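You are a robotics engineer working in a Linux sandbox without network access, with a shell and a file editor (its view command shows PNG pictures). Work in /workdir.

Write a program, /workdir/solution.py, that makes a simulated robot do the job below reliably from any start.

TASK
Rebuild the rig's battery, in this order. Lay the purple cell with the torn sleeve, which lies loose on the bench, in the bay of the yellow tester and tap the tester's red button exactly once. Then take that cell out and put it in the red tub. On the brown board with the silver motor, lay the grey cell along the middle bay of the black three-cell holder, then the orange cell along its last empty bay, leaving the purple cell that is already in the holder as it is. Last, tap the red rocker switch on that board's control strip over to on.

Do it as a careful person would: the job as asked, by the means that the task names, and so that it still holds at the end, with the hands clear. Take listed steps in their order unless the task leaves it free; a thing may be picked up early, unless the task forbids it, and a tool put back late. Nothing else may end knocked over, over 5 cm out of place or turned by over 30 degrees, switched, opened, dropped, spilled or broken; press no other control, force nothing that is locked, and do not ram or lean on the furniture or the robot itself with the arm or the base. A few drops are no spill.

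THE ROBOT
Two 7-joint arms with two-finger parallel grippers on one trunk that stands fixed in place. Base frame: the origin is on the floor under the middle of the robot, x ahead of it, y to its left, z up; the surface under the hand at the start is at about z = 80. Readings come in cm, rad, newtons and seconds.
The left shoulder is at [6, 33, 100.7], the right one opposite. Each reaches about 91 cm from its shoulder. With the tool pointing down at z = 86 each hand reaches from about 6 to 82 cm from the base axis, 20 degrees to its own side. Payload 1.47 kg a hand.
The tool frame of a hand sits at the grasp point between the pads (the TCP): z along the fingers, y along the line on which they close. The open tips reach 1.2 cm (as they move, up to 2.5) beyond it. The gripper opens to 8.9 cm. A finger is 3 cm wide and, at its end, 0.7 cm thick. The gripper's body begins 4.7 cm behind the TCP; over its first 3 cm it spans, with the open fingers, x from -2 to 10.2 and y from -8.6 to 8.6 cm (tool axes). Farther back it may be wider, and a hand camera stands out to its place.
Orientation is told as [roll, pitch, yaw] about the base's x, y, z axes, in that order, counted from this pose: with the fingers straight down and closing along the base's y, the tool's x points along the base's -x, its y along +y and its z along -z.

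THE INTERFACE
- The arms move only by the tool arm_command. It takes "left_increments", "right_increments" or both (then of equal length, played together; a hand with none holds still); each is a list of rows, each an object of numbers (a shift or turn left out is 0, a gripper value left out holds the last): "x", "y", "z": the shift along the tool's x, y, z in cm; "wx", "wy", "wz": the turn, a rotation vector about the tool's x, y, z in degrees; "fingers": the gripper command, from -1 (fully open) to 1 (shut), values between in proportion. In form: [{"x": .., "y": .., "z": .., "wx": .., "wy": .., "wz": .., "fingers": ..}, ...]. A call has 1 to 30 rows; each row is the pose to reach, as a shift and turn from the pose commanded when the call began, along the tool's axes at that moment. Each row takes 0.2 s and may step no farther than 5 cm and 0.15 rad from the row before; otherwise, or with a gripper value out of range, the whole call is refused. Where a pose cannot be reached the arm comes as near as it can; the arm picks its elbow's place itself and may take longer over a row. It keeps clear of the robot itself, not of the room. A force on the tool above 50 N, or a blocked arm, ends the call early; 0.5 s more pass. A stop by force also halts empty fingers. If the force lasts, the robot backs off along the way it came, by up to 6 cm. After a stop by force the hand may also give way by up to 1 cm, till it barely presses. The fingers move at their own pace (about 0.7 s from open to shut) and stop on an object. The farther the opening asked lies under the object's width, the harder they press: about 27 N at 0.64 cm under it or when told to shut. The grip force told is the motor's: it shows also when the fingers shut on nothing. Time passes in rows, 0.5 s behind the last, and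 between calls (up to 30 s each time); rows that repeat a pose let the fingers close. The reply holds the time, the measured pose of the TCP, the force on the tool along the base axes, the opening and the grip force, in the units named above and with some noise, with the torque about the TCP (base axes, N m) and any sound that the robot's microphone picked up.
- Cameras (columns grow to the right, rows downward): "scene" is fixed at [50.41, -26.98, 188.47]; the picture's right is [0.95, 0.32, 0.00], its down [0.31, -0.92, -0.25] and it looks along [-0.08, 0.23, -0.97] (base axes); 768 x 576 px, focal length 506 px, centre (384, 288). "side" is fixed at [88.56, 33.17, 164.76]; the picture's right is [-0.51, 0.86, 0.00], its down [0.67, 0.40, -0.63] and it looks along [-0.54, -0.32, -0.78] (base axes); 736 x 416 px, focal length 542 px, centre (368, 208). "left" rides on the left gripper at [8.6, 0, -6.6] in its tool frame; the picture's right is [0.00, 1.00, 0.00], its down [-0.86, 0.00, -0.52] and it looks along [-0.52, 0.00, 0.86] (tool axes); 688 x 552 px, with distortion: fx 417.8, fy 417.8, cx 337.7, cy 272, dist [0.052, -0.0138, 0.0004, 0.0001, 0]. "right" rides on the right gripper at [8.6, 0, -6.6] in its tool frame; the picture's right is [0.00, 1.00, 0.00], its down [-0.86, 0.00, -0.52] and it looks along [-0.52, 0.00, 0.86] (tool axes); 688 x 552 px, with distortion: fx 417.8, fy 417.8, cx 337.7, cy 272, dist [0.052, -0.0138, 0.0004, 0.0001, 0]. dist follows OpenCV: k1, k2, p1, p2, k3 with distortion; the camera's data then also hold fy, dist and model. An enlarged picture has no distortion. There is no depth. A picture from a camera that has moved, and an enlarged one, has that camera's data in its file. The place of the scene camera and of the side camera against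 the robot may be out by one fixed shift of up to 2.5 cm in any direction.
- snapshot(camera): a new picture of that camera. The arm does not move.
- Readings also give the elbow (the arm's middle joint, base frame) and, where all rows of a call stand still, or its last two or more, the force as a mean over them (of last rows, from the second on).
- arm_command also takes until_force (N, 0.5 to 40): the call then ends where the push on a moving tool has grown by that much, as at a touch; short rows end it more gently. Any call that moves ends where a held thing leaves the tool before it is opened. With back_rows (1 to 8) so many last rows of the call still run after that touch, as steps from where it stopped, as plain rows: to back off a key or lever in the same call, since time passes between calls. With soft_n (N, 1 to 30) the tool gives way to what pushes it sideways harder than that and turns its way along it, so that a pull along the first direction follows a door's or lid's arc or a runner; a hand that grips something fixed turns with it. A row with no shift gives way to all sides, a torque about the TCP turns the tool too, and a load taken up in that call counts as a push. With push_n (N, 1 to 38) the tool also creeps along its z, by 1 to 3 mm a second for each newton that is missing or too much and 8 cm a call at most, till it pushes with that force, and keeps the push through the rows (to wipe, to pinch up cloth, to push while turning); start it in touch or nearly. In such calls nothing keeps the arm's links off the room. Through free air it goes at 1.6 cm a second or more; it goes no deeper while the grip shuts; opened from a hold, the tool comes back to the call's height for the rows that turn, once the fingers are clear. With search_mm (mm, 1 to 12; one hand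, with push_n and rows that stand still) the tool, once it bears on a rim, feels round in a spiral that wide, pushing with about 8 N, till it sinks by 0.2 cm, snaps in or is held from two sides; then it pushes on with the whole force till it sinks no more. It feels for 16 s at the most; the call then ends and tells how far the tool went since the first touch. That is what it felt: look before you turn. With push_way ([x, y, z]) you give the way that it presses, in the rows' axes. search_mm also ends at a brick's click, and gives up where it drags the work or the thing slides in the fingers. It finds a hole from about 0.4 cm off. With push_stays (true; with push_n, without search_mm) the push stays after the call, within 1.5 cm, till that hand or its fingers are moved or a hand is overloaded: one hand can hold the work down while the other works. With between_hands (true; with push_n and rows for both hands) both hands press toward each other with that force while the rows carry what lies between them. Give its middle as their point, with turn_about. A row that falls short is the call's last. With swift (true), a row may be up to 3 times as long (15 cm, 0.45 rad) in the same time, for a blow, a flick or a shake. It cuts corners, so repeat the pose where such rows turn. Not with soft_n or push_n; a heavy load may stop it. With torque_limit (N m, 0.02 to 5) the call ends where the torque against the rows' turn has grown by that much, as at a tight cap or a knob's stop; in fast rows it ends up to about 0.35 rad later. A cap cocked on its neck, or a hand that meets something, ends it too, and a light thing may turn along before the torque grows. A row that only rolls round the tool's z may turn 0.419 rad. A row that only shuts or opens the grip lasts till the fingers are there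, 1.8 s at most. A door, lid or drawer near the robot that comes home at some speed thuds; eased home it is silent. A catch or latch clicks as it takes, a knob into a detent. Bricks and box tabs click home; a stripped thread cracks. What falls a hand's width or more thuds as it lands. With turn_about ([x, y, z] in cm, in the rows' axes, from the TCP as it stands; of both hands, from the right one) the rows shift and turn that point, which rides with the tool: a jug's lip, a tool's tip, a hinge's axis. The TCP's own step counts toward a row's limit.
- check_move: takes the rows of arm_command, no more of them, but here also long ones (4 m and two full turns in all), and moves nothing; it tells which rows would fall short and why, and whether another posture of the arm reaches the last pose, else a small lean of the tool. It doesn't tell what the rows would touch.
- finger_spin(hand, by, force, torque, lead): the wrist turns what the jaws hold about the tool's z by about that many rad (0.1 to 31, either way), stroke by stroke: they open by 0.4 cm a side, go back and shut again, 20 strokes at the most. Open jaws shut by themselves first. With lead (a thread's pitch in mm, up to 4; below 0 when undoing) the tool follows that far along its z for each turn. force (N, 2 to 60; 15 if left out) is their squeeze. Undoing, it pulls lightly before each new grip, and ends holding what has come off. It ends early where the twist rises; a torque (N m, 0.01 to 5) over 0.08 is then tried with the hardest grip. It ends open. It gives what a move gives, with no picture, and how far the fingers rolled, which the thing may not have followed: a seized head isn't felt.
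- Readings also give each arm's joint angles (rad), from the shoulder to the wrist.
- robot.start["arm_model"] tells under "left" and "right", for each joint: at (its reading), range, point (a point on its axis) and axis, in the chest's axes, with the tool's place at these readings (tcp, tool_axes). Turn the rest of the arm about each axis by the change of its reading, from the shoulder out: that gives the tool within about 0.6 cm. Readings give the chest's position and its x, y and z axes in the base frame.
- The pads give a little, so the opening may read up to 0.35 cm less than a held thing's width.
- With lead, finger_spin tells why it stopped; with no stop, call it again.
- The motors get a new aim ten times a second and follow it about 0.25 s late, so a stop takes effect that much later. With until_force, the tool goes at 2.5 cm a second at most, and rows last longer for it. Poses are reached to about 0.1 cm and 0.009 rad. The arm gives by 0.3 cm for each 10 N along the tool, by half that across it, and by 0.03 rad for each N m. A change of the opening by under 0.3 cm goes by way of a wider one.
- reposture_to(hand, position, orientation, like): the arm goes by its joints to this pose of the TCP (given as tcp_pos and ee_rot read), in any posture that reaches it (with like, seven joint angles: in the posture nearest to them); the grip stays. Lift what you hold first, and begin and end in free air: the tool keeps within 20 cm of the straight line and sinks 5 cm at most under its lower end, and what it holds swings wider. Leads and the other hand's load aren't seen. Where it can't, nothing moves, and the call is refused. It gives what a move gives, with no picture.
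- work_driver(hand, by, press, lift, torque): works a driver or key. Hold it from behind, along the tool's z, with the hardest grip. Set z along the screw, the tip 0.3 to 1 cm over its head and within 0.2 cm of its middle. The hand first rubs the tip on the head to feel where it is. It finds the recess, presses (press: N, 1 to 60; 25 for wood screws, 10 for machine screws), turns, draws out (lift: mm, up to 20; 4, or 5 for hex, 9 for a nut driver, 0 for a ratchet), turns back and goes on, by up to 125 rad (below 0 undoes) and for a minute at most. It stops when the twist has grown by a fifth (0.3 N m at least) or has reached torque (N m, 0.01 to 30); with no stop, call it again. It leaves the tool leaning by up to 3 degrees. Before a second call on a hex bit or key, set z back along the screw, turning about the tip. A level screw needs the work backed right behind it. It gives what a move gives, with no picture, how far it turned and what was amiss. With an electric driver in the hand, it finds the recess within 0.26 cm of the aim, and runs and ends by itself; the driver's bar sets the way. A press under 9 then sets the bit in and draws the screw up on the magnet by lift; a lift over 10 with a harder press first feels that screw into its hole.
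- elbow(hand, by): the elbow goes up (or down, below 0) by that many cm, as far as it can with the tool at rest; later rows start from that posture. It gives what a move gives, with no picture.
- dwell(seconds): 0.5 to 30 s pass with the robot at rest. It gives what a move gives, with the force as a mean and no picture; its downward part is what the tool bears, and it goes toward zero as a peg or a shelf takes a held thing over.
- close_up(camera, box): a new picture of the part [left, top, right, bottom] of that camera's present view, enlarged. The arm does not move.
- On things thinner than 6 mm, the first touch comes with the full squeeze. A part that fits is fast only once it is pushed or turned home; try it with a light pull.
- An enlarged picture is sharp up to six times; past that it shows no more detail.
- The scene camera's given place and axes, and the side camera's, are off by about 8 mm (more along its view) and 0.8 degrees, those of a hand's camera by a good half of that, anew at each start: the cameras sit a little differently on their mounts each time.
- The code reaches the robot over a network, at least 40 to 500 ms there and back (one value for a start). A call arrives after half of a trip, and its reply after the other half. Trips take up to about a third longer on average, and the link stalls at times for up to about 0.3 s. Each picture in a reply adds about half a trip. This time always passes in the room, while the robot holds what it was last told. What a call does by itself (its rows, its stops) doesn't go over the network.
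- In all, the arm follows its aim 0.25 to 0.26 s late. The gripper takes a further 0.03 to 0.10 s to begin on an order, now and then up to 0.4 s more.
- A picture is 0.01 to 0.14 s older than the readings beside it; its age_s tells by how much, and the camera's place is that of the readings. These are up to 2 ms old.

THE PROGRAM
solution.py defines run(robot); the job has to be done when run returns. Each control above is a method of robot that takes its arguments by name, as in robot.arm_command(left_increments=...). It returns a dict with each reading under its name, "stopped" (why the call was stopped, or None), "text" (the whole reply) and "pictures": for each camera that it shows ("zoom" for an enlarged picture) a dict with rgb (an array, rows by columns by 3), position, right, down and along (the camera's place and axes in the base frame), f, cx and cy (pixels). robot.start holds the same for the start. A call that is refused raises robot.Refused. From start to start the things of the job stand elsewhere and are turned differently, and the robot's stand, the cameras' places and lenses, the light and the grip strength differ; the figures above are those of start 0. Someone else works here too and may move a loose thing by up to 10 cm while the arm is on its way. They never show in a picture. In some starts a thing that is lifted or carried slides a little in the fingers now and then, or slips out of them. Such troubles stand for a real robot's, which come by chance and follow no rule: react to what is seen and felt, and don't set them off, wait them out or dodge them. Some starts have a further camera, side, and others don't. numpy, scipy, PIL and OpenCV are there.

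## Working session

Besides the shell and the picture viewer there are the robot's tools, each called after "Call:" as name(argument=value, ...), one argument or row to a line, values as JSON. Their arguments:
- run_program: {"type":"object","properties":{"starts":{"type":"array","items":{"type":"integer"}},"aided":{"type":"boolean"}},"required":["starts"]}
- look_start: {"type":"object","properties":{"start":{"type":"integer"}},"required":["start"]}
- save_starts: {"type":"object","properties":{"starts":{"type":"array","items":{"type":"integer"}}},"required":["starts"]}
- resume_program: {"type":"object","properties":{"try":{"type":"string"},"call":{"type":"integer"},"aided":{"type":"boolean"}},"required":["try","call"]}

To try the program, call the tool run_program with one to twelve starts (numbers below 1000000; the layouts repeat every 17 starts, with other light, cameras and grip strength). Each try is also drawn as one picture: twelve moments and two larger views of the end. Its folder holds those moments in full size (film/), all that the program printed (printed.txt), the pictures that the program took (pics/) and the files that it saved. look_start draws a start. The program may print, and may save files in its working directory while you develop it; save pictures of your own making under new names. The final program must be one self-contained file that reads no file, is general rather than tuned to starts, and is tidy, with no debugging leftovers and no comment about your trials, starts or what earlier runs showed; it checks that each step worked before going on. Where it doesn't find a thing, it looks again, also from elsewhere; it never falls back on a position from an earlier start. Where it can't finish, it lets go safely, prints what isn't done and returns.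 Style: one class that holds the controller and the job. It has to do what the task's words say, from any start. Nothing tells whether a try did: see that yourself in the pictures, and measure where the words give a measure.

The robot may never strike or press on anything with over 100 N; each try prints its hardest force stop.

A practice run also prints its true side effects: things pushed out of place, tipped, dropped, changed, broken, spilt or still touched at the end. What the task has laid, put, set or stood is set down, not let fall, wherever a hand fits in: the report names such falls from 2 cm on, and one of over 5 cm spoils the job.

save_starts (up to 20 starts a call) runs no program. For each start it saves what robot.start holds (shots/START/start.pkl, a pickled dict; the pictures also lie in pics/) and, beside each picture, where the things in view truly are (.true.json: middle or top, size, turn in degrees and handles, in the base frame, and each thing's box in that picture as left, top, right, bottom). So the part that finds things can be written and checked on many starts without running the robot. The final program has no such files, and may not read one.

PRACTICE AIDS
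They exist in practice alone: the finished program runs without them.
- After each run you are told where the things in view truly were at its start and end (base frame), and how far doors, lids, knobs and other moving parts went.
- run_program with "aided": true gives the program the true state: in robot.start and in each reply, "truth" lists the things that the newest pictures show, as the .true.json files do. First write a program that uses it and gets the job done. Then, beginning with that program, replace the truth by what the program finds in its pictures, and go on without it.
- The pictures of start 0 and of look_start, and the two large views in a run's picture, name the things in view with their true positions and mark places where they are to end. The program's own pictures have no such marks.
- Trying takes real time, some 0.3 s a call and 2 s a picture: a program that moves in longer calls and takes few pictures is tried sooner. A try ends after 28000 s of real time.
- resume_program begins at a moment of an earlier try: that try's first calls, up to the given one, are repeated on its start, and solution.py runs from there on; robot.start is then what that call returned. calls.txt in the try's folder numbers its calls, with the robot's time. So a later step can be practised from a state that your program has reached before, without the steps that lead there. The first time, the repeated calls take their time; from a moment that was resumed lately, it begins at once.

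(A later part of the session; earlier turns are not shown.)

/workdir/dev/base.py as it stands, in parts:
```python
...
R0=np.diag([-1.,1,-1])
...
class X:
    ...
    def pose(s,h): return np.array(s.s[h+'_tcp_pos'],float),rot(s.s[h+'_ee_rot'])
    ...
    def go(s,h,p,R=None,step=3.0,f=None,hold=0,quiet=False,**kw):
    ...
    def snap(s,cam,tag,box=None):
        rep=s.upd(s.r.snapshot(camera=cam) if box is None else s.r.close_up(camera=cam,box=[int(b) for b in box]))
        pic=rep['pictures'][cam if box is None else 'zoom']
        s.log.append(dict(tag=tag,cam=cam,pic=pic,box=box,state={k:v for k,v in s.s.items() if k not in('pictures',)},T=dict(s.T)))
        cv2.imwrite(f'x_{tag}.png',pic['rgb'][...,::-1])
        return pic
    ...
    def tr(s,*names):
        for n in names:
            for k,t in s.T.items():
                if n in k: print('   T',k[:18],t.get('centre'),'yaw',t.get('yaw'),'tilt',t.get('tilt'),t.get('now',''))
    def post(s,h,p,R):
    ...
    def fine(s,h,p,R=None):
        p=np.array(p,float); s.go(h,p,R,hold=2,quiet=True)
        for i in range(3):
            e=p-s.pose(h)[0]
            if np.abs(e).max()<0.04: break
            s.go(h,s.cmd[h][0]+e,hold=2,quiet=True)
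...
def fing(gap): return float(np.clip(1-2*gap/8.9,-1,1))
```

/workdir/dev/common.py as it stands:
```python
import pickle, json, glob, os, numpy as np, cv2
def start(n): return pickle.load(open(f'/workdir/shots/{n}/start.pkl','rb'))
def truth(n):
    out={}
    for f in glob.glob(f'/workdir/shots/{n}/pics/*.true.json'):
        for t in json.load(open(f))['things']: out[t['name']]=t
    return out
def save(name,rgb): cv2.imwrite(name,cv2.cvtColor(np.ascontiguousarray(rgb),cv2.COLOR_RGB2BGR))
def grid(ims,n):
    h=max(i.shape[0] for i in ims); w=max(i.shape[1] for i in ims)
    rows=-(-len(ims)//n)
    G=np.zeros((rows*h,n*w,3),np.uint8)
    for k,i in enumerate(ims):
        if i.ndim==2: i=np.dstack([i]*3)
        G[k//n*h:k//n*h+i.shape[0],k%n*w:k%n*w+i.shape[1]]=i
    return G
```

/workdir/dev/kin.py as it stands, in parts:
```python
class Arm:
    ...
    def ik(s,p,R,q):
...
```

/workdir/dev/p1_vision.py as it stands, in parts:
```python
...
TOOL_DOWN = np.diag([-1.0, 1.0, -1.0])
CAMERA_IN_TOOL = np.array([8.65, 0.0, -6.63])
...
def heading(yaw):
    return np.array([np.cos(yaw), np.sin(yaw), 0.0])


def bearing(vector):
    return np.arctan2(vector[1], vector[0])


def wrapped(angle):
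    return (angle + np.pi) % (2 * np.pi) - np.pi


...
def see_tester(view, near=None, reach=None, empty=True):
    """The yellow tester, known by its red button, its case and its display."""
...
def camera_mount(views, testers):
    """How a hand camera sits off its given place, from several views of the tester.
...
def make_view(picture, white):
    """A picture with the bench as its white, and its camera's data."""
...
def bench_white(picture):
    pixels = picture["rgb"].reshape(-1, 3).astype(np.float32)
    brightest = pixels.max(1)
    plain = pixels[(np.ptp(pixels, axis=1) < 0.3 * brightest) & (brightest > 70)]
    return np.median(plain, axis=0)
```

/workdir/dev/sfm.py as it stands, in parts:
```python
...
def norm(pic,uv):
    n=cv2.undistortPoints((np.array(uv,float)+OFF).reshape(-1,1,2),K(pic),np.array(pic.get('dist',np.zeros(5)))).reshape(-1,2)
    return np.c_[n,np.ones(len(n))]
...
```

View /workdir/dev/v2.png

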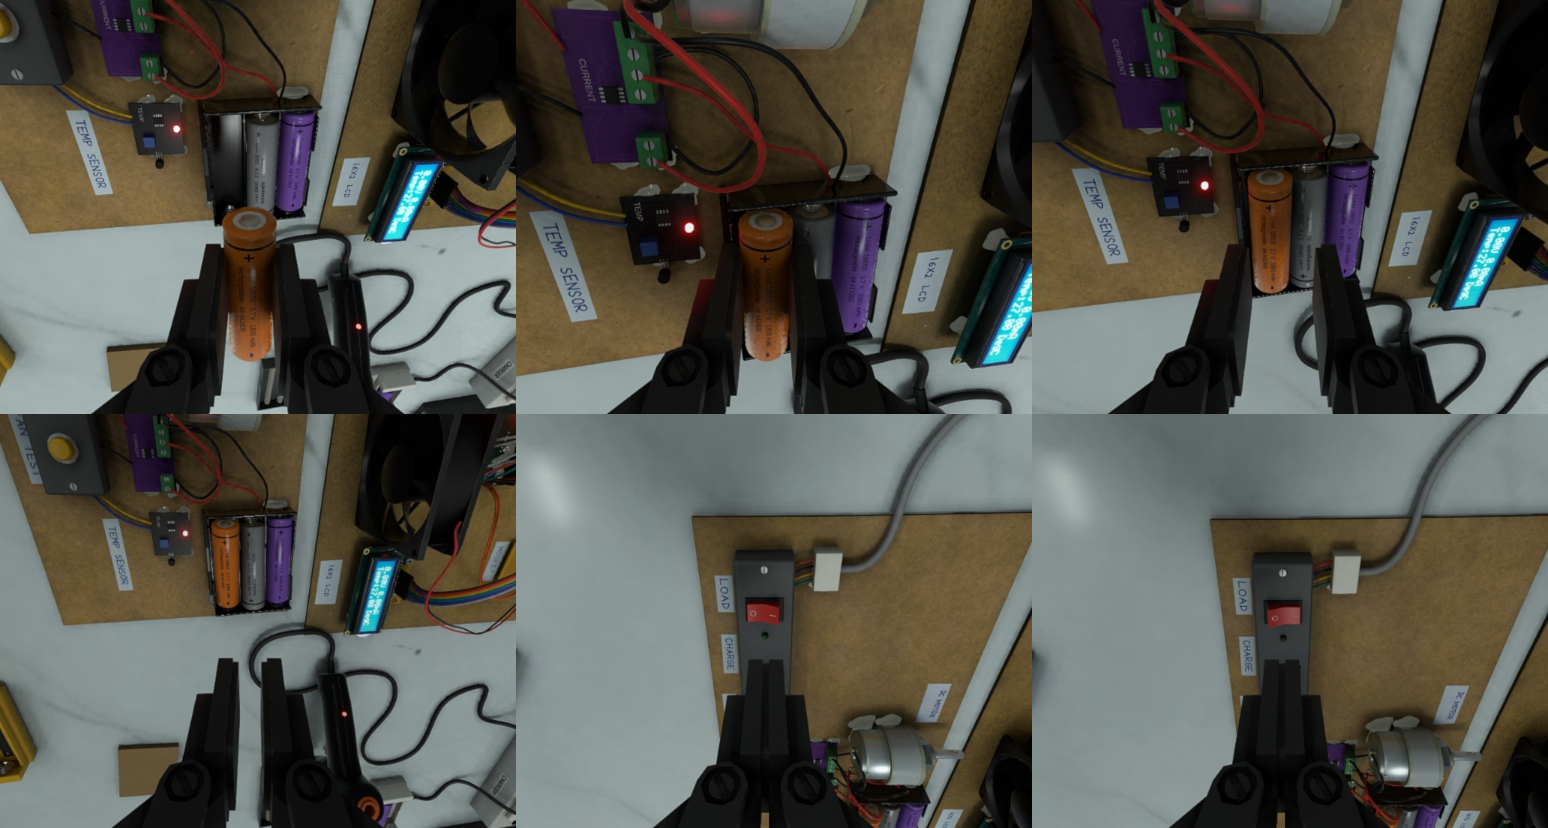

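```bash
cd /workdir; tail -14 runs/011_start0/calls.txt | tr '\n' ';'; cat > dev/e10.py <<'EOF'
UP=np.array([0,0,1.])
def turn(a,ang): return Rot.from_rotvec(np.array(a,float)*ang).as_matrix()
def head(y): return np.array([np.cos(y),np.sin(y),0])
def upright(y): return turn(UP,y+np.pi)@R0
def run(robot):
    import pickle; robot.start['arm_model']=pickle.load(open('/workdir/shots/0/start.pkl','rb'))['arm_model']
    x=X(robot); h='left'
    ac=head(np.radians(2)); seat=np.array([67.67,-2.30,81.4]); u=head(np.radians(92))
    R=turn(np.cross(ac,UP),np.radians(10))@upright(np.radians(92))
    x.post(h,seat+[0,0,10],R); x.go(h,x.cmd[h][0],f=fing(0.9),hold=4,quiet=True)
    for du in (-1.4,1.4):
        p=seat+u*du-R[:,2]*3.2
        x.fine(h,p+UP*2.0,R); x.go(h,p-UP*0.5,step=0.3,until_force=6); print('height',x.pose(h)[0]-p)
        p=x.pose(h)[0]
        x.go(h,p-UP*0.9,hold=2)
        if du>0:
            for k in range(1,7): x.go(h,p-UP*(0.9+0.1*k)-u*0.1*k,hold=2)
        x.go(h,p+UP*2,hold=1,quiet=True); x.snap(h,f'p{du}'); x.tr('orange','battery b')
    S=np.array([58.9,20,82.6]); R=upright(np.radians(90))
    x.go(h,seat+[0,0,12]); x.post(h,S+[0,0,8],R); x.snap(h,'sw'); x.snap('scene','end'); print(x.s['text'][-200:]); print(robot.dwell(seconds=1)['text'])
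EOF
cat dev/base.py dev/kin.py dev/e10.py > solution.py
```

```text
142 195.2 s arm_command;143 196.6 s arm_command;144 196.7 s snapshot;145 198.8 s arm_command;146 198.9 s snapshot;147 200.8 s reposture_to;148 202.9 s arm_command;149 203.0 s snapshot;150 205.2 s arm_command;151 205.2 s snapshot;152 207.5 s arm_command;153 208.5 s arm_command;154 208.6 s snapshot;155 208.7 s snapshot;
```

Call:
resume_program(
  try="011_start0",
  call=155,
  aided=true,
)

```text
start 0: the program ran to its end; ended at 242 s after 29 calls; force stops 0; side effects: none; picture: runs/012_start0/film.png
truly, at the start (base frame, cm): lithium cell with the torn sleeve middle [40.2, 13.4, 80.9], turned -123.0 degrees; tester bay top [48.0, -16.8, 81.3], turned -90.0 degrees; test button middle [44.1, -19.9, 82.3], slid to -0.0 (shut 0.0, open 0.2); spent cell tub middle [35.8, -45.1, 82.0], turned -19.0 degrees; grey lithium cell middle [48.6, 22.0, 80.9], turned 59.0 degrees; centre holder bay top [69.6, -2.8, 80.4], turned -88.0 degrees; orange lithium cell middle [35.0, 30.4, 80.9], turned 76.0 degrees; front holder bay top [67.6, -2.4, 80.4], turned -88.0 degrees; load switch middle [58.8, 20.0, 82.4], turned to -12.0 degrees (shut -12.0, open 12.0); cell tester middle [45.4, -17.0, 81.5], turned -90.0 degrees; tester bay spring middle [48.0, -20.2, 82.2], slid to -0.16 (shut -0.2, open 0.1); charge switch middle [58.8, 15.5, 82.4], turned to -12.0 degrees (shut -12.0, open 12.0); speed dial middle [58.8, 10.5, 82.9], turned to 0.0 degrees (shut 0.0, open 240.0); fibreboard offcut middle [58.0, 35.0, 80.1], turned -20.0 degrees; fan test button middle [58.8, 4.8, 82.5], slid to -0.0 (shut 0.0, open 0.2); battery board middle [64.0, 8.5, 82.2], turned -90.0 degrees
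truly, at the end (base frame, cm): lithium cell with the torn sleeve middle [40.2, 13.4, 80.9], turned -123.0 degrees; tester bay top [48.0, -16.8, 81.3], turned -90.0 degrees; test button middle [44.1, -19.9, 82.3], slid to -0.0 (shut 0.0, open 0.2); spent cell tub middle [35.8, -45.1, 82.0], turned -19.0 degrees; grey lithium cell middle [69.7, -2.7, 81.4], turned -87.0 degrees; centre holder bay top [69.7, -2.7, 80.4], turned -88.0 degrees; orange lithium cell middle [67.7, -2.3, 81.4], turned 92.0 degrees; front holder bay top [67.7, -2.3, 80.4], turned -88.0 degrees; load switch middle [58.9, 20.0, 82.4], turned to 12.0 degrees (shut -12.0, open 12.0); charge switch middle [58.8, 15.5, 82.4], turned to -12.0 degrees (shut -12.0, open 12.0); speed dial middle [58.9, 10.5, 82.9], turned to 0.0 degrees (shut 0.0, open 240.0); battery board middle [64.1, 8.6, 82.2], turned -90.0 degrees; fan test button middle [58.9, 4.8, 82.5], slid to -0.0 (shut 0.0, open 0.2); link cable middle [71.3, 27.4, 80.5]; fibreboard offcut middle [58.0, 35.0, 80.1], turned -20.0 degrees; red motor wire middle [65.9, 4.4, 83.8]
truly, parts that move: test button slides from 0 (shut) to 2 (open) mm: -0 at the start, -0 to -0 on the way, -0 at the end; load switch turns from -12 (shut) to 12 (open) degrees: -12 at the start, -12 to 12 on the way, 12 at the end; tester bay spring slides from -2 (shut) to 1 (open) mm: -1.6 at the start, -1.6 to -1.6 on the way, -1.6 at the end; charge switch turns from -12 (shut) to 12 (open) degrees: -12 at the start, -12 to -12 on the way, -12 at the end; speed dial turns from 0 (shut) to 240 (open) degrees: 0 at the start, 0 to 0 on the way, 0 at the end; fan test button slides from 0 (shut) to 2 (open) mm: -0 at the start, -0 to -0 on the way, -0 at the end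; front holder bay spring slides from -2 (shut) to 1 (open) mm: -1.6 at the start, -1.6 to 0 on the way, -0.1 at the end; back holder bay spring slides from -2 (shut) to 1 (open) mm: -0.1 at the start, -0.2 to -0.1 on the way, -0.1 at the end
, 1.4, 10.3] gap 0.91 0.5  
   T orange lithium cel [67.7, -2.2, 82.0] yaw 92.0 tilt 20 
   T battery board [64.1, 8.6, 82.2] yaw -90.0 tilt 0 
go l [67.07 -0.92 84.05] -> [67.2, -0.89, 85.7] [0.17, -0.002, -1.536] F [-0.1, 0.4, 0.8] gap 0.81 0.4 stopped in row 7 (left hand): the force on the tool changed by as much as was asked; the c 
height [0.13419496 0.03024559 1.14861519]
go l [67.2  -0.89 84.8 ] -> [67.25, -0.92, 85.61] [0.18, -0.002, -1.536] F [-1.3, 0.9, 9.5] gap 0.83 0.6  
go l [67.2  -0.99 84.7 ] -> [67.33, -0.92, 85.59] [0.18, 0.0, -1.534] F [-1.7, 2.7, 10.6] gap 0.85 1.0  
go l [67.21 -1.09 84.6 ] -> [67.36, -0.97, 85.58] [0.181, 0.002, -1.534] F [-2.0, 2.2, 10.8] gap 0.85 0.8  
go l [67.21 -1.19 84.5 ] -> [67.03, -1.19, 84.58] [0.171, 0.002, -1.536] F [0.0, -0.3, 2.4] gap 0.78 0.1  
go l [67.21 -1.29 84.4 ] -> [67.12, -1.25, 84.5] [0.171, -0.002, -1.536] F [0.2, 1.8, 2.8] gap 0.78 0.1  
go l [67.22 -1.39 84.3 ] -> [67.15, -1.29, 84.49] [0.173, -0.002, -1.534] F [-1.5, 2.6, 4.9] gap 0.85 0.4  
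go l [67.22 -1.49 84.2 ] -> [67.15, -1.33, 84.49] [0.173, 0.0, -1.533] F [-1.7, 2.7, 5.8] gap 0.85 0.1  
   T orange lithium cel [67.7, -2.3, 81.4] yaw 93.0 tilt 21 
   T battery board [64.1, 8.6, 82.2] yaw -90.0 tilt 0 
go l [67.67 -2.3  93.4 ] -> [67.4, -2.35, 93.32] [0.169, -0.002, -1.536] F [-0.2, 0.0, 0.3] gap 0.81 0.0  
post l [58.9 20.  90.6] -> [58.89, 20.13, 90.62] [0.007, 0.002, -1.569] [ 0.24  0.3  -0.    1.83  0.    1.01  1.81] [0.251, 0.298, -0.012, 1.84, 0.002, 0.997, 1.81] 1.7 None
0.518, -0.735, 0.038, 2.421, 0.026, 1.454, 2.644]
right_elbow: [-7.49, -25.06, 125.99]
chest position: [0.01, 0.03, 100.7]
chest axes: [[1.0, 0.0001, 0.0], [-0.0001, 1.0, -0.0001], [0.0, 0.0001, 1.0]]
time_s: 242.3
left_tcp_pos: [58.95, 20.01, 90.65]
left_ee_rot: [-0.002, -0.002, -1.571]
left_ft_force: [0.6, -0.3, 0.6]
left_mean force: [0.02, -0.31, 0.0]
left_ft_torque: [0.01, 0.0, 0.03]
left_finger_gap: 0.81
left_grasp_force: 0.1
left_joint angles: [0.25, 0.305, -0.01, 1.829, 0.007, 1.009, 1.806]
left_elbow: [19.46, 29.19, 127.29]
right_tcp_pos: [29.98, -44.99, 105.0]
right_ee_rot: [0.0, -0.002, 0.003]
right_ft_force: [0.6, -0.4, -0.7]
right_mean force: [-0.02, -0.04, 0.12]
right_ft_torque: [-0.01, -0.01, 0.0]
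right_finger_gap: 8.84
right_grasp_force: 0.1
right_joint angles: [-0.518, -0.735, 0.038, 2.423, 0.026, 1.454, 2.644]
right_elbow: [-7.49, -25.06, 125.99]
chest position: [0.01, 0.02, 100.7]
chest axes: [[1.0, 0.0, 0.0], [0.0, 1.0, 0.0], [0.0, 0.0, 1.0]]
```

```bash
cd /workdir; R=$(ls -d runs/* | tail -1); head -20 $R/printed.txt | cut -c1-220; python3 -c "
import cv2,numpy as np
R='$R/'
a=[cv2.resize(cv2.imread(R+f'x_{n}.png'),(516,414)) for n in ('p1.4','sw','end')]
cv2.imwrite('dev/v2.png',np.hstack(a))
"
```

```text
post l [67.67 -2.3  91.4 ] -> [67.64, -2.28, 91.43] [0.169, -0.001, -1.536] [ 0.55  0.81 -0.    1.05 -0.1   1.14  2.19] [0.553, 0.817, -0.012, 1.04, -0.091, 1.143, 2.185] 1.7 None
go l [67.16 -3.72 84.05] -> [67.2, -3.79, 85.16] [0.178, 0.001, -1.536] F [0.5, -0.2, 1.4] gap 0.79 0.5 stopped in row 8 (left hand): the force on the tool changed by as much as was asked; the c 
height [ 0.03647637 -0.07146009  0.60861519]
go l [67.2  -3.79 84.26] -> [67.27, -3.87, 85.04] [0.185, 0.002, -1.534] F [-1.7, 1.4, 10.3] gap 0.91 0.5  
   T orange lithium cel [67.7, -2.2, 82.0] yaw 92.0 tilt 20 
   T battery board [64.1, 8.6, 82.2] yaw -90.0 tilt 0 
go l [67.07 -0.92 84.05] -> [67.2, -0.89, 85.7] [0.17, -0.002, -1.536] F [-0.1, 0.4, 0.8] gap 0.81 0.4 stopped in row 7 (left hand): the force on the tool changed by as much as was asked; the c 
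height [0.13419496 0.03024559 1.14861519]
go l [67.2  -0.89 84.8 ] -> [67.25, -0.92, 85.61] [0.18, -0.002, -1.536] F [-1.3, 0.9, 9.5] gap 0.83 0.6  
go l [67.2  -0.99 84.7 ] -> [67.33, -0.92, 85.59] [0.18, 0.0, -1.534] F [-1.7, 2.7, 10.6] gap 0.85 1.0  
go l [67.21 -1.09 84.6 ] -> [67.36, -0.97, 85.58] [0.181, 0.002, -1.534] F [-2.0, 2.2, 10.8] gap 0.85 0.8  
go l [67.21 -1.19 84.5 ] -> [67.03, -1.19, 84.58] [0.171, 0.002, -1.536] F [0.0, -0.3, 2.4] gap 0.78 0.1  
go l [67.21 -1.29 84.4 ] -> [67.12, -1.25, 84.5] [0.171, -0.002, -1.536] F [0.2, 1.8, 2.8] gap 0.78 0.1  
go l [67.22 -1.39 84.3 ] -> [67.15, -1.29, 84.49] [0.173, -0.002, -1.534] F [-1.5, 2.6, 4.9] gap 0.85 0.4  
go l [67.22 -1.49 84.2 ] -> [67.15, -1.33, 84.49] [0.173, 0.0, -1.533] F [-1.7, 2.7, 5.8] gap 0.85 0.1  
   T orange lithium cel [67.7, -2.3, 81.4] yaw 93.0 tilt 21 
   T battery board [64.1, 8.6, 82.2] yaw -90.0 tilt 0 
go l [67.67 -2.3  93.4 ] -> [67.4, -2.35, 93.32] [0.169, -0.002, -1.536] F [-0.2, 0.0, 0.3] gap 0.81 0.0  
post l [58.9 20.  90.6] -> [58.89, 20.13, 90.62] [0.007, 0.002, -1.569] [ 0.24  0.3  -0.    1.83  0.    1.01  1.81] [0.251, 0.298, -0.012, 1.84, 0.002, 0.997, 1.81] 1.7 None
0.518, -0.735, 0.038, 2.421, 0.026, 1.454, 2.644]
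```

View /workdir/dev/v2.png

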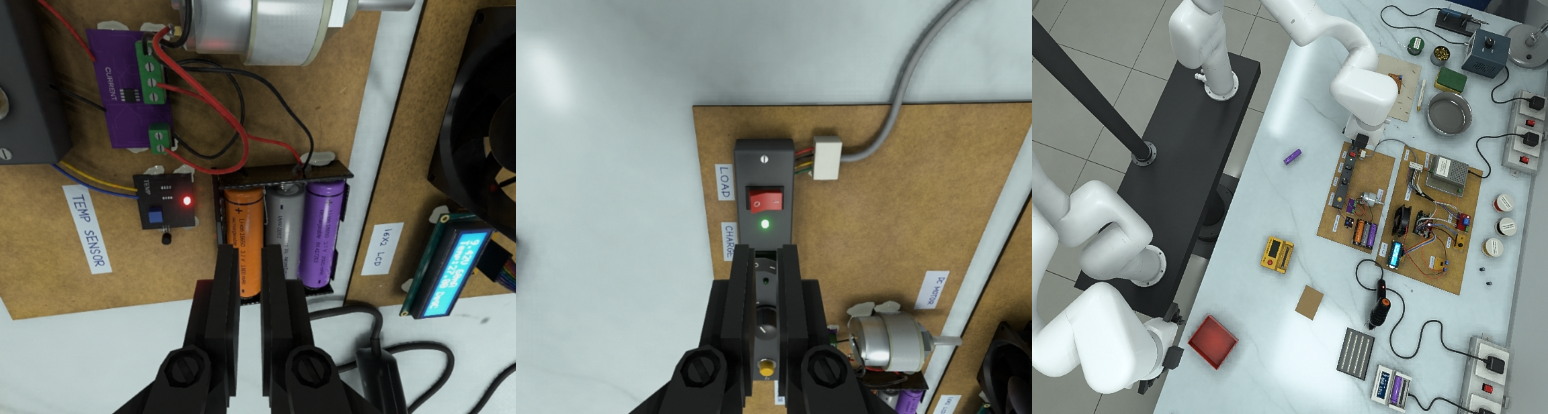

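```bash
cd /workdir/dev; cat e3.py; cat > t7.py <<'EOF'
from common import *
import time
exec(open('p1_vision.py').read())
np.set_printoptions(suppress=True,precision=3,linewidth=200)
L=pickle.load(open('../runs/005_start8/log.pkl','rb'))
V=[];Ts=[]
for e in L:
    if e['tag'][0]=='t' and e['box'] is None:
        p=e['pic']; v=make_view(p,bench_white(p)); t0=time.time(); t=see_tester(v)
        s=e['state']; R=Rotation.from_euler('xyz',s['right_ee_rot']).as_matrix()@TOOL_DOWN
        print(e['tag'],s['right_tcp_pos'],np.degrees(s['right_ee_rot']).round(0),None if t is None else (t.centre,np.degrees(t.yaw).round(1)),round(time.time()-t0,2),'bias',v.eye-(s['right_tcp_pos']+R@CAMERA_IN_TOOL))
        if t: V.append(v); Ts.append(t)
print(L[0]['T']['tester bay'],L[0]['T']['test button'])
for idx in (range(len(V)),[0,3,5],[0,1,3],[1,4,6],[2,3,7],[3,5],[0,3]):
    t0=time.time(); m,t,q=camera_mount([V[i] for i in idx],[Ts[i] for i in idx]); print(list(idx),m[:3],np.degrees(m[3:]),t.centre,np.degrees(t.yaw).round(2),round(q,2),round(time.time()-t0,1))
EOF
python3 t7.py
```

```text
def aim(T,yaw,lean,dist,roll=0):
    # camera looks at T from dist; lean 0: tool vertical (camera 31 deg off vertical); lean>0: camera flatter
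    R=rotd(0,0,yaw)@Rot.from_euler('y',-lean,degrees=True).as_matrix()@Rot.from_euler('x',roll,degrees=True).as_matrix()
    al=R@[-0.518,0,0.855]
    return np.array(T)-al*dist-R@[8.66,0,-6.65],R
def run(robot):
    x=X(robot); h='right'
    bay=np.array(x.T['tester bay']['top']); hb=np.array(x.T['centre holder bay']['top']); sw=np.array(x.T['load switch']['centre'])
    x.post('left',[30,50,105],rotd(0,0,30))
    T=bay+[-2,0,0.7]; k=0
    for yaw,lean,d in [(0,0,22),(0,-30,20),(0,20,22),(-90,0,20),(-90,-30,20),(-180,0,20),(-180,25,22),(-270,0,20),(-270,-30,20)]:
        p,R=aim(T,yaw,lean,d)
        try: x.post(h,p,R)
        except robot.Refused as e: print(e); continue
        pic=x.snap(h,f't{k}'); x.zoom(h,f't{k}z',pic,bay+[0,0,0.8],5.2); k+=1
    k=0; T=hb+[0,0,1]
    for yaw,lean,d in [(0,0,22),(0,-15,19),(0,20,22),(-60,0,20),(-90,0,20),(-270,0,20)]:
        p,R=aim(T,yaw,lean,d)
        try: x.post(h,p,R)
        except robot.Refused as e: print(e); continue
        pic=x.snap(h,f'h{k}'); x.zoom(h,f'h{k}z',pic,T,5.2); k+=1
    x.post(h,[30,-50,105],rotd(0,0,-30))
    h='left'; k=0; T=sw+[0,-4,0]
    for yaw,lean,d in [(0,0,22),(0,-30,20),(0,20,22),(90,0,20),(90,-30,20),(-90,0,20)]:
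        p,R=aim(T,yaw,lean,d)
        try: x.post(h,p,R)
        except robot.Refused as e: print(e); continue
        pic=x.snap(h,f's{k}'); x.zoom(h,f's{k}z',pic,sw,3); k+=1
    x.dump()
t0 [38.28, -11.8, 94.11] [0. 0. 0.] (array([ 43.242, -11.827,  80.   ]), np.float64(90.1)) 0.21 bias [ 0.087 -0.07   0.103]
t1 [44.76, -11.84, 91.9] [-0. 30. -0.] (array([ 43.179, -11.871,  80.   ]), np.float64(89.4)) 0.16 bias [ 0.122 -0.063  0.128]
t2 [34.25, -11.77, 92.48] [ -0. -20.   0.] (array([ 43.276, -11.87 ,  80.   ]), np.float64(89.0)) 0.15 bias [ 0.126 -0.075  0.078]
t3 [41.02, -10.12, 92.49] [  0.  -0. -90.] (array([ 43.431, -12.285,  80.   ]), np.float64(88.3)) 0.16 bias [ 0.131 -0.083  0.097]
t4 [40.97, -15.55, 91.93] [  0.  30. -90.] (array([ 43.371, -12.081,  80.   ]), np.float64(90.0)) 0.16 bias [ 0.106 -0.082  0.139]
t5 [42.7, -11.84, 92.47] [   0.    0. -180.] (array([ 43.091, -12.322,  80.   ]), np.float64(89.6)) 0.19 bias [ 0.12  -0.054  0.11 ]
t6 [48.67, -11.78, 91.85] [   0.  -25. -180.] (array([ 43.004, -12.386,  80.   ]), np.float64(89.6)) 0.16 bias [ 0.075 -0.1    0.105]
t7 [41.04, -13.52, 92.45] [ 0.  0. 90.] (array([ 42.921, -11.901,  80.   ]), np.float64(90.6)) 0.16 bias [ 0.085 -0.087  0.045]
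t8 [40.99, -8.04, 91.88] [-0. 30. 90.] (array([ 42.947, -12.103,  80.   ]), np.float64(89.7)) 0.15 bias [ 0.129 -0.078  0.097]
{'name': 'tester bay', 'top': [43.0, -11.8, 81.3], 'size': [6.9, 2.0], 'yaw': -90.0} {'name': 'test button', 'centre': [39.1, -14.9, 82.3], 'handles': [[39.1, -14.9, 82.6]], 'moves': 'slides', 'axis': [0.0, 0.0, -1.0], 'now': -0.0, 'shut_open': [0.0, 0.2]}
[0, 1, 2, 3, 4, 5, 6, 7, 8] [-0.288 -0.06  -0.501] [-0.146  0.128 -0.807] [ 43.174 -12.031  80.083] 90.74 0.84 0.9
[0, 3, 5] [-0.932 -0.283 -0.375] [-0.678  1.825 -3.088] [ 43.191 -11.907  80.   ] 93.41 0.91 0.4
[0, 1, 3] [-0.281 -0.059 -0.521] [-0.222  0.049 -0.078] [ 43.205 -12.079  80.09 ] 90.01 0.92 0.3
[1, 4, 6] [ 0.242  0.042 -0.478] [ 0.2   -1.257 -0.49 ] [ 43.149 -12.027  80.031] 90.36 0.9 0.4
[2, 3, 7] [-0.329 -0.181 -0.432] [-0.346  0.157 -0.055] [ 43.193 -12.051  79.997] 89.97 0.8 0.4
[3, 5] [-0.161 -0.273 -0.391] [-0.546 -0.304 -0.049] [ 43.191 -12.038  80.   ] 89.74 0.9 0.2
[0, 3] [-0.171 -0.154 -0.444] [-0.353 -0.232 -0.049] [ 43.21  -12.094  80.   ] 89.72 0.9 0.2
```

Call:
save_starts(
  starts=[101,102,103,104,105,106,107,108,109,110,111,112,113,114,115,116,117],
)

```text
shots/101: start.pkl, pics/000_scene.true.json, pics/000_right.true.json, pics/000_left.true.json, pics/000_side.true.json
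shots/102: start.pkl, pics/000_scene.true.json, pics/000_right.true.json, pics/000_left.true.json, pics/000_side.true.json
shots/103: start.pkl, pics/000_scene.true.json, pics/000_right.true.json, pics/000_left.true.json, pics/000_side.true.json
shots/104: start.pkl, pics/000_scene.true.json, pics/000_right.true.json, pics/000_left.true.json, pics/000_side.true.json
shots/105: start.pkl, pics/000_scene.true.json, pics/000_right.true.json, pics/000_left.true.json, pics/000_side.true.json
shots/106: start.pkl, pics/000_scene.true.json, pics/000_right.true.json, pics/000_left.true.json, pics/000_side.true.json
shots/107: start.pkl, pics/000_scene.true.json, pics/000_right.true.json, pics/000_left.true.json, pics/000_side.true.json
shots/108: start.pkl, pics/000_scene.true.json, pics/000_right.true.json, pics/000_left.true.json, pics/000_side.true.json
shots/109: start.pkl, pics/000_scene.true.json, pics/000_right.true.json, pics/000_left.true.json, pics/000_side.true.json
shots/110: start.pkl, pics/000_scene.true.json, pics/000_right.true.json, pics/000_left.true.json, pics/000_side.true.json
shots/111: start.pkl, pics/000_scene.true.json, pics/000_right.true.json, pics/000_left.true.json, pics/000_side.true.json
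shots/112: start.pkl, pics/000_scene.true.json, pics/000_right.true.json, pics/000_left.true.json, pics/000_side.true.json
shots/113: start.pkl, pics/000_scene.true.json, pics/000_right.true.json, pics/000_left.true.json, pics/000_side.true.json
shots/114: start.pkl, pics/000_scene.true.json, pics/000_right.true.json, pics/000_left.true.json, pics/000_side.true.json
shots/115: start.pkl, pics/000_scene.true.json, pics/000_right.true.json, pics/000_left.true.json, pics/000_side.true.json
shots/116: start.pkl, pics/000_scene.true.json, pics/000_right.true.json, pics/000_left.true.json, pics/000_side.true.json
shots/117: start.pkl, pics/000_scene.true.json, pics/000_right.true.json, pics/000_left.true.json, pics/000_side.true.json
```

```bash
cd /workdir/dev; cat > t8.py <<'EOF'
from common import *
exec(open('base.py').read()); exec(open('kin.py').read()); exec(open('p1_vision.py').read())
for n in list(range(17))+list(range(101,118)):
    T=truth(n); s=start(n)
    def c(k): return (T[k].get('centre') or T[k].get('top'))[:2] if k in T else None
    print(n,n%17,list(s['pictures'])[1:2],T['cell tester']['foot_top_z'],c('tester bay'),T['cell tester']['yaw'],c('lithium cell with the torn sleeve'),c('grey lithium cell'),c('orange lithium cell'),c('spent cell tub'),s['left_tcp_pos'],s['right_tcp_pos'])
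s=start(0); rng=np.random.default_rng(0); D=[]
for h in ('left','right'):
    A=Arm(s,h); sh=A.pt[1]
    for k in range(40):
        az=rng.uniform(-.6,.6); z=rng.uniform(83,100); R=turn(heading(rng.uniform(0,6.3)),rng.uniform(0,.35))@upright(az+rng.uniform(-2,2))
        lo,hi=55,90
        for i in range(7):
            d=(lo+hi)/2; p=np.array([6,33 if h=='left' else -33,z])+heading(az)*d; sg=1 if h=='right' else -1
            q,e=A.ik(p,R,[az*sg,0.5,0,1.3,0,1.2,wrapped(-sg*(bearing(R[:,0])-az))])
            if e<0.05: lo=d
            else: hi=d
        D.append((heading(az)*lo+[0,0,z-100.7],R[:,2]))
print(A.pt.round(1),A.tcp)
for L in (22,24,26,28,30,32,34):
    r=np.array([np.linalg.norm(p-L*z) for p,z in D]); print(L,r.min().round(2),r.mean().round(2),r.std().round(2))
EOF
python3 t8.py; python3 - <<'EOF'
import sys; sys.path.insert(0,'/workdir/dev')
from common import *
save('/workdir/dev/v.png',grid([start(n)['pictures']['scene']['rgb'] for n in (4,5,12,103)],2))
EOF
```

```text
0 0 ['right'] [80.0, 83.0] [48.0, -16.8] -90.0 [40.2, 13.4] [48.6, 22.0] [35.0, 30.4] [35.8, -45.1] [40.7, 22.06, 108.13] [36.22, -14.87, 109.45]
1 1 ['right'] [80.0, 83.0] [53.0, -11.8] -90.0 [60.9, -13.6] [51.7, 26.1] [39.7, -4.2] [64.5, -36.4] [37.39, 11.6, 115.58] [36.19, -14.93, 117.26]
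2 2 ['right'] [80.0, 83.0] [53.0, -11.8] -90.0 [38.5, 5.1] [34.2, 23.7] [53.6, 6.8] [66.2, -43.3] [40.76, 21.89, 107.47] [36.0, -15.42, 113.03]
3 3 ['right'] [80.0, 83.0] [43.0, -11.8] -90.0 [54.3, -8.9] [33.4, -6.6] [34.9, 36.1] [31.2, -29.6] [34.47, 18.55, 112.43] [35.99, -15.47, 110.68]
4 4 ['right'] [80.0, 83.0] [53.0, -16.8] -90.0 [40.3, -14.4] [52.7, 18.5] [59.9, 29.5] [53.7, -39.5] [37.42, 11.61, 110.83] [34.64, -18.26, 110.12]
5 5 ['right'] [80.0, 83.0] [43.0, -6.8] -90.0 [22.7, 24.6] [29.8, -7.6] [36.7, 32.2] [33.8, -22.0] [37.1, 27.68, 114.08] [37.43, -11.52, 115.87]
6 6 ['right'] [80.0, 83.0] [48.0, -11.8] -90.0 [41.9, 1.5] [44.2, 29.3] [36.9, -7.0] [37.6, -41.9] [41.1, 21.29, 108.03] [36.89, -13.14, 115.16]
7 7 ['right'] [80.0, 83.0] [48.0, -11.8] -90.0 [37.6, 4.3] [28.4, -6.1] [35.8, 28.5] [39.6, -43.8] [36.21, 14.96, 111.93] [43.18, -16.65, 107.59]
8 8 ['right'] [80.0, 83.0] [43.0, -11.8] -90.0 [42.9, 4.8] [27.9, -11.8] [26.9, 12.2] [32.7, -49.0] [37.46, 11.46, 114.32] [36.61, -13.9, 108.72]
9 9 ['right'] [80.0, 83.0] [48.0, -16.8] -90.0 [40.0, 15.6] [32.8, 9.2] [47.2, 32.1] [47.3, -55.2] [36.29, 14.69, 114.42] [37.39, -11.66, 115.49]
10 10 ['right'] [80.0, 83.0] [43.0, -11.8] -90.0 [35.8, 7.3] [28.5, -4.5] [26.4, 30.8] [56.1, -38.5] [34.66, 18.22, 116.72] [35.89, -15.67, 110.94]
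11 11 ['right'] [80.0, 83.0] [43.0, -11.8] -90.0 [42.4, 20.8] [27.0, -13.0] [27.9, -6.4] [38.4, -49.0] [36.06, 15.26, 116.35] [35.99, -15.44, 108.62]
12 12 ['right'] [80.0, 83.0] [48.0, -6.8] -90.0 [40.3, 2.7] [40.2, 25.4] [49.8, 16.6] [52.6, -31.4] [37.67, 26.89, 112.85] [38.53, -6.92, 111.6]
13 13 ['right'] [80.0, 83.0] [48.0, -11.8] -90.0 [27.8, 8.5] [42.8, 16.9] [41.3, 34.6] [55.0, -32.9] [41.69, 20.14, 110.86] [37.41, -11.57, 111.44]
14 14 ['right'] [80.0, 83.0] [48.0, -11.8] -90.0 [28.0, 2.6] [36.7, 26.8] [33.5, -4.4] [32.2, -24.5] [35.15, 17.22, 113.44] [36.5, -14.14, 116.37]
15 15 ['right'] [80.0, 83.0] [48.0, -11.8] -90.0 [34.2, -2.6] [35.6, 16.9] [50.1, 3.0] [53.3, -40.7] [34.76, 18.04, 118.16] [36.93, -13.02, 111.72]
16 16 ['right'] [80.0, 83.0] [48.0, -11.8] -90.0 [29.8, 4.9] [37.6, 15.8] [48.7, 5.1] [39.3, -50.0] [34.92, 17.75, 112.24] [36.76, -13.47, 116.9]
101 16 ['right'] [80.0, 83.0] [48.0, -11.8] -90.0 [29.8, 4.9] [37.6, 15.8] [48.7, 5.1] [39.3, -50.0] [34.95, 17.65, 111.58] [37.35, -11.75, 107.69]
102 0 ['right'] [80.0, 83.0] [48.0, -16.8] -90.0 [40.2, 13.4] [48.6, 22.0] [35.0, 30.4] [35.8, -45.1] [36.09, 15.26, 112.27] [37.71, -10.53, 116.94]
103 1 ['right'] [80.0, 83.0] [53.0, -11.8] -90.0 [60.9, -13.6] [51.7, 26.1] [39.7, -4.2] [64.5, -36.4] [41.48, 20.5, 109.22] [41.28, -20.89, 107.55]
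104 2 ['right'] [80.0, 83.0] [53.0, -11.8] -90.0 [38.5, 5.1] [34.2, 23.7] [53.6, 6.8] [66.2, -43.3] [33.91, 19.61, 113.58] [36.59, -13.98, 111.02]
105 3 ['right'] [80.0, 83.0] [43.0, -11.8] -90.0 [54.3, -8.9] [33.4, -6.6] [34.9, 36.1] [31.2, -29.6] [35.91, 15.63, 111.72] [37.7, -10.59, 107.86]
106 4 ['right'] [80.0, 83.0] [53.0, -16.8] -90.0 [40.3, -14.4] [52.7, 18.5] [59.9, 29.5] [53.7, -39.5] [34.66, 18.19, 110.04] [36.1, -15.14, 112.47]
107 5 ['right'] [80.0, 83.0] [43.0, -6.8] -90.0 [22.7, 24.6] [29.8, -7.6] [36.7, 32.2] [33.8, -22.0] [36.01, 29.05, 110.91] [37.58, -11.07, 113.26]
108 6 ['right'] [80.0, 83.0] [48.0, -11.8] -90.0 [41.9, 1.5] [44.2, 29.3] [36.9, -7.0] [37.6, -41.9] [35.82, 15.82, 114.31] [35.12, -17.32, 112.51]
109 7 ['right'] [80.0, 83.0] [48.0, -11.8] -90.0 [37.6, 4.3] [28.4, -6.1] [35.8, 28.5] [39.6, -43.8] [35.12, 17.33, 113.0] [37.2, -12.24, 107.96]
110 8 ['right'] [80.0, 83.0] [43.0, -11.8] -90.0 [42.9, 4.8] [27.9, -11.8] [26.9, 12.2] [32.7, -49.0] [35.36, 16.86, 110.59] [34.48, -18.53, 115.37]
111 9 ['right'] [80.0, 83.0] [48.0, -16.8] -90.0 [40.0, 15.6] [32.8, 9.2] [47.2, 32.1] [47.3, -55.2] [37.36, 11.75, 111.07] [36.2, -14.91, 108.98]
112 10 ['right'] [80.0, 83.0] [43.0, -11.8] -90.0 [35.8, 7.3] [28.5, -4.5] [26.4, 30.8] [56.1, -38.5] [34.34, 18.8, 115.97] [42.47, -18.41, 107.45]
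113 11 ['right'] [80.0, 83.0] [43.0, -11.8] -90.0 [42.4, 20.8] [27.0, -13.0] [27.9, -6.4] [38.4, -49.0] [35.49, 16.5, 115.83] [35.17, -17.22, 113.15]
114 12 ['right'] [80.0, 83.0] [48.0, -6.8] -90.0 [40.3, 2.7] [40.2, 25.4] [49.8, 16.6] [52.6, -31.4] [32.6, 21.68, 117.2] [37.93, -9.7, 111.5]
115 13 ['right'] [80.0, 83.0] [48.0, -11.8] -90.0 [27.8, 8.5] [42.8, 16.9] [41.3, 34.6] [55.0, -32.9] [40.47, 22.45, 110.32] [38.31, -8.05, 118.16]
116 14 ['right'] [80.0, 83.0] [48.0, -11.8] -90.0 [28.0, 2.6] [36.7, 26.8] [33.5, -4.4] [32.2, -24.5] [39.78, 23.66, 111.38] [37.92, -9.76, 115.05]
117 15 ['right'] [80.0, 83.0] [48.0, -11.8] -90.0 [34.2, -2.6] [35.6, 16.9] [50.1, 3.0] [53.3, -40.7] [40.86, 21.72, 109.67] [36.65, -13.8, 111.21]
[[  6.  -33.  100.7]
 [  6.  -33.  100.7]
 [ -0.2 -44.8 126.8]
 [  3.7 -42.  129. ]
 [ 30.6 -19.9 134.1]
 [ 30.6 -19.9 134.1]
 [ 36.2 -14.9 124.4]] [ 36.237024 -14.867246 109.46    ]
22 69.46 71.69 0.74
24 70.53 72.02 0.42
26 71.64 72.41 0.19
28 71.32 72.84 0.33
30 70.92 73.33 0.62
32 70.57 73.87 0.93
34 70.27 74.46 1.23
```

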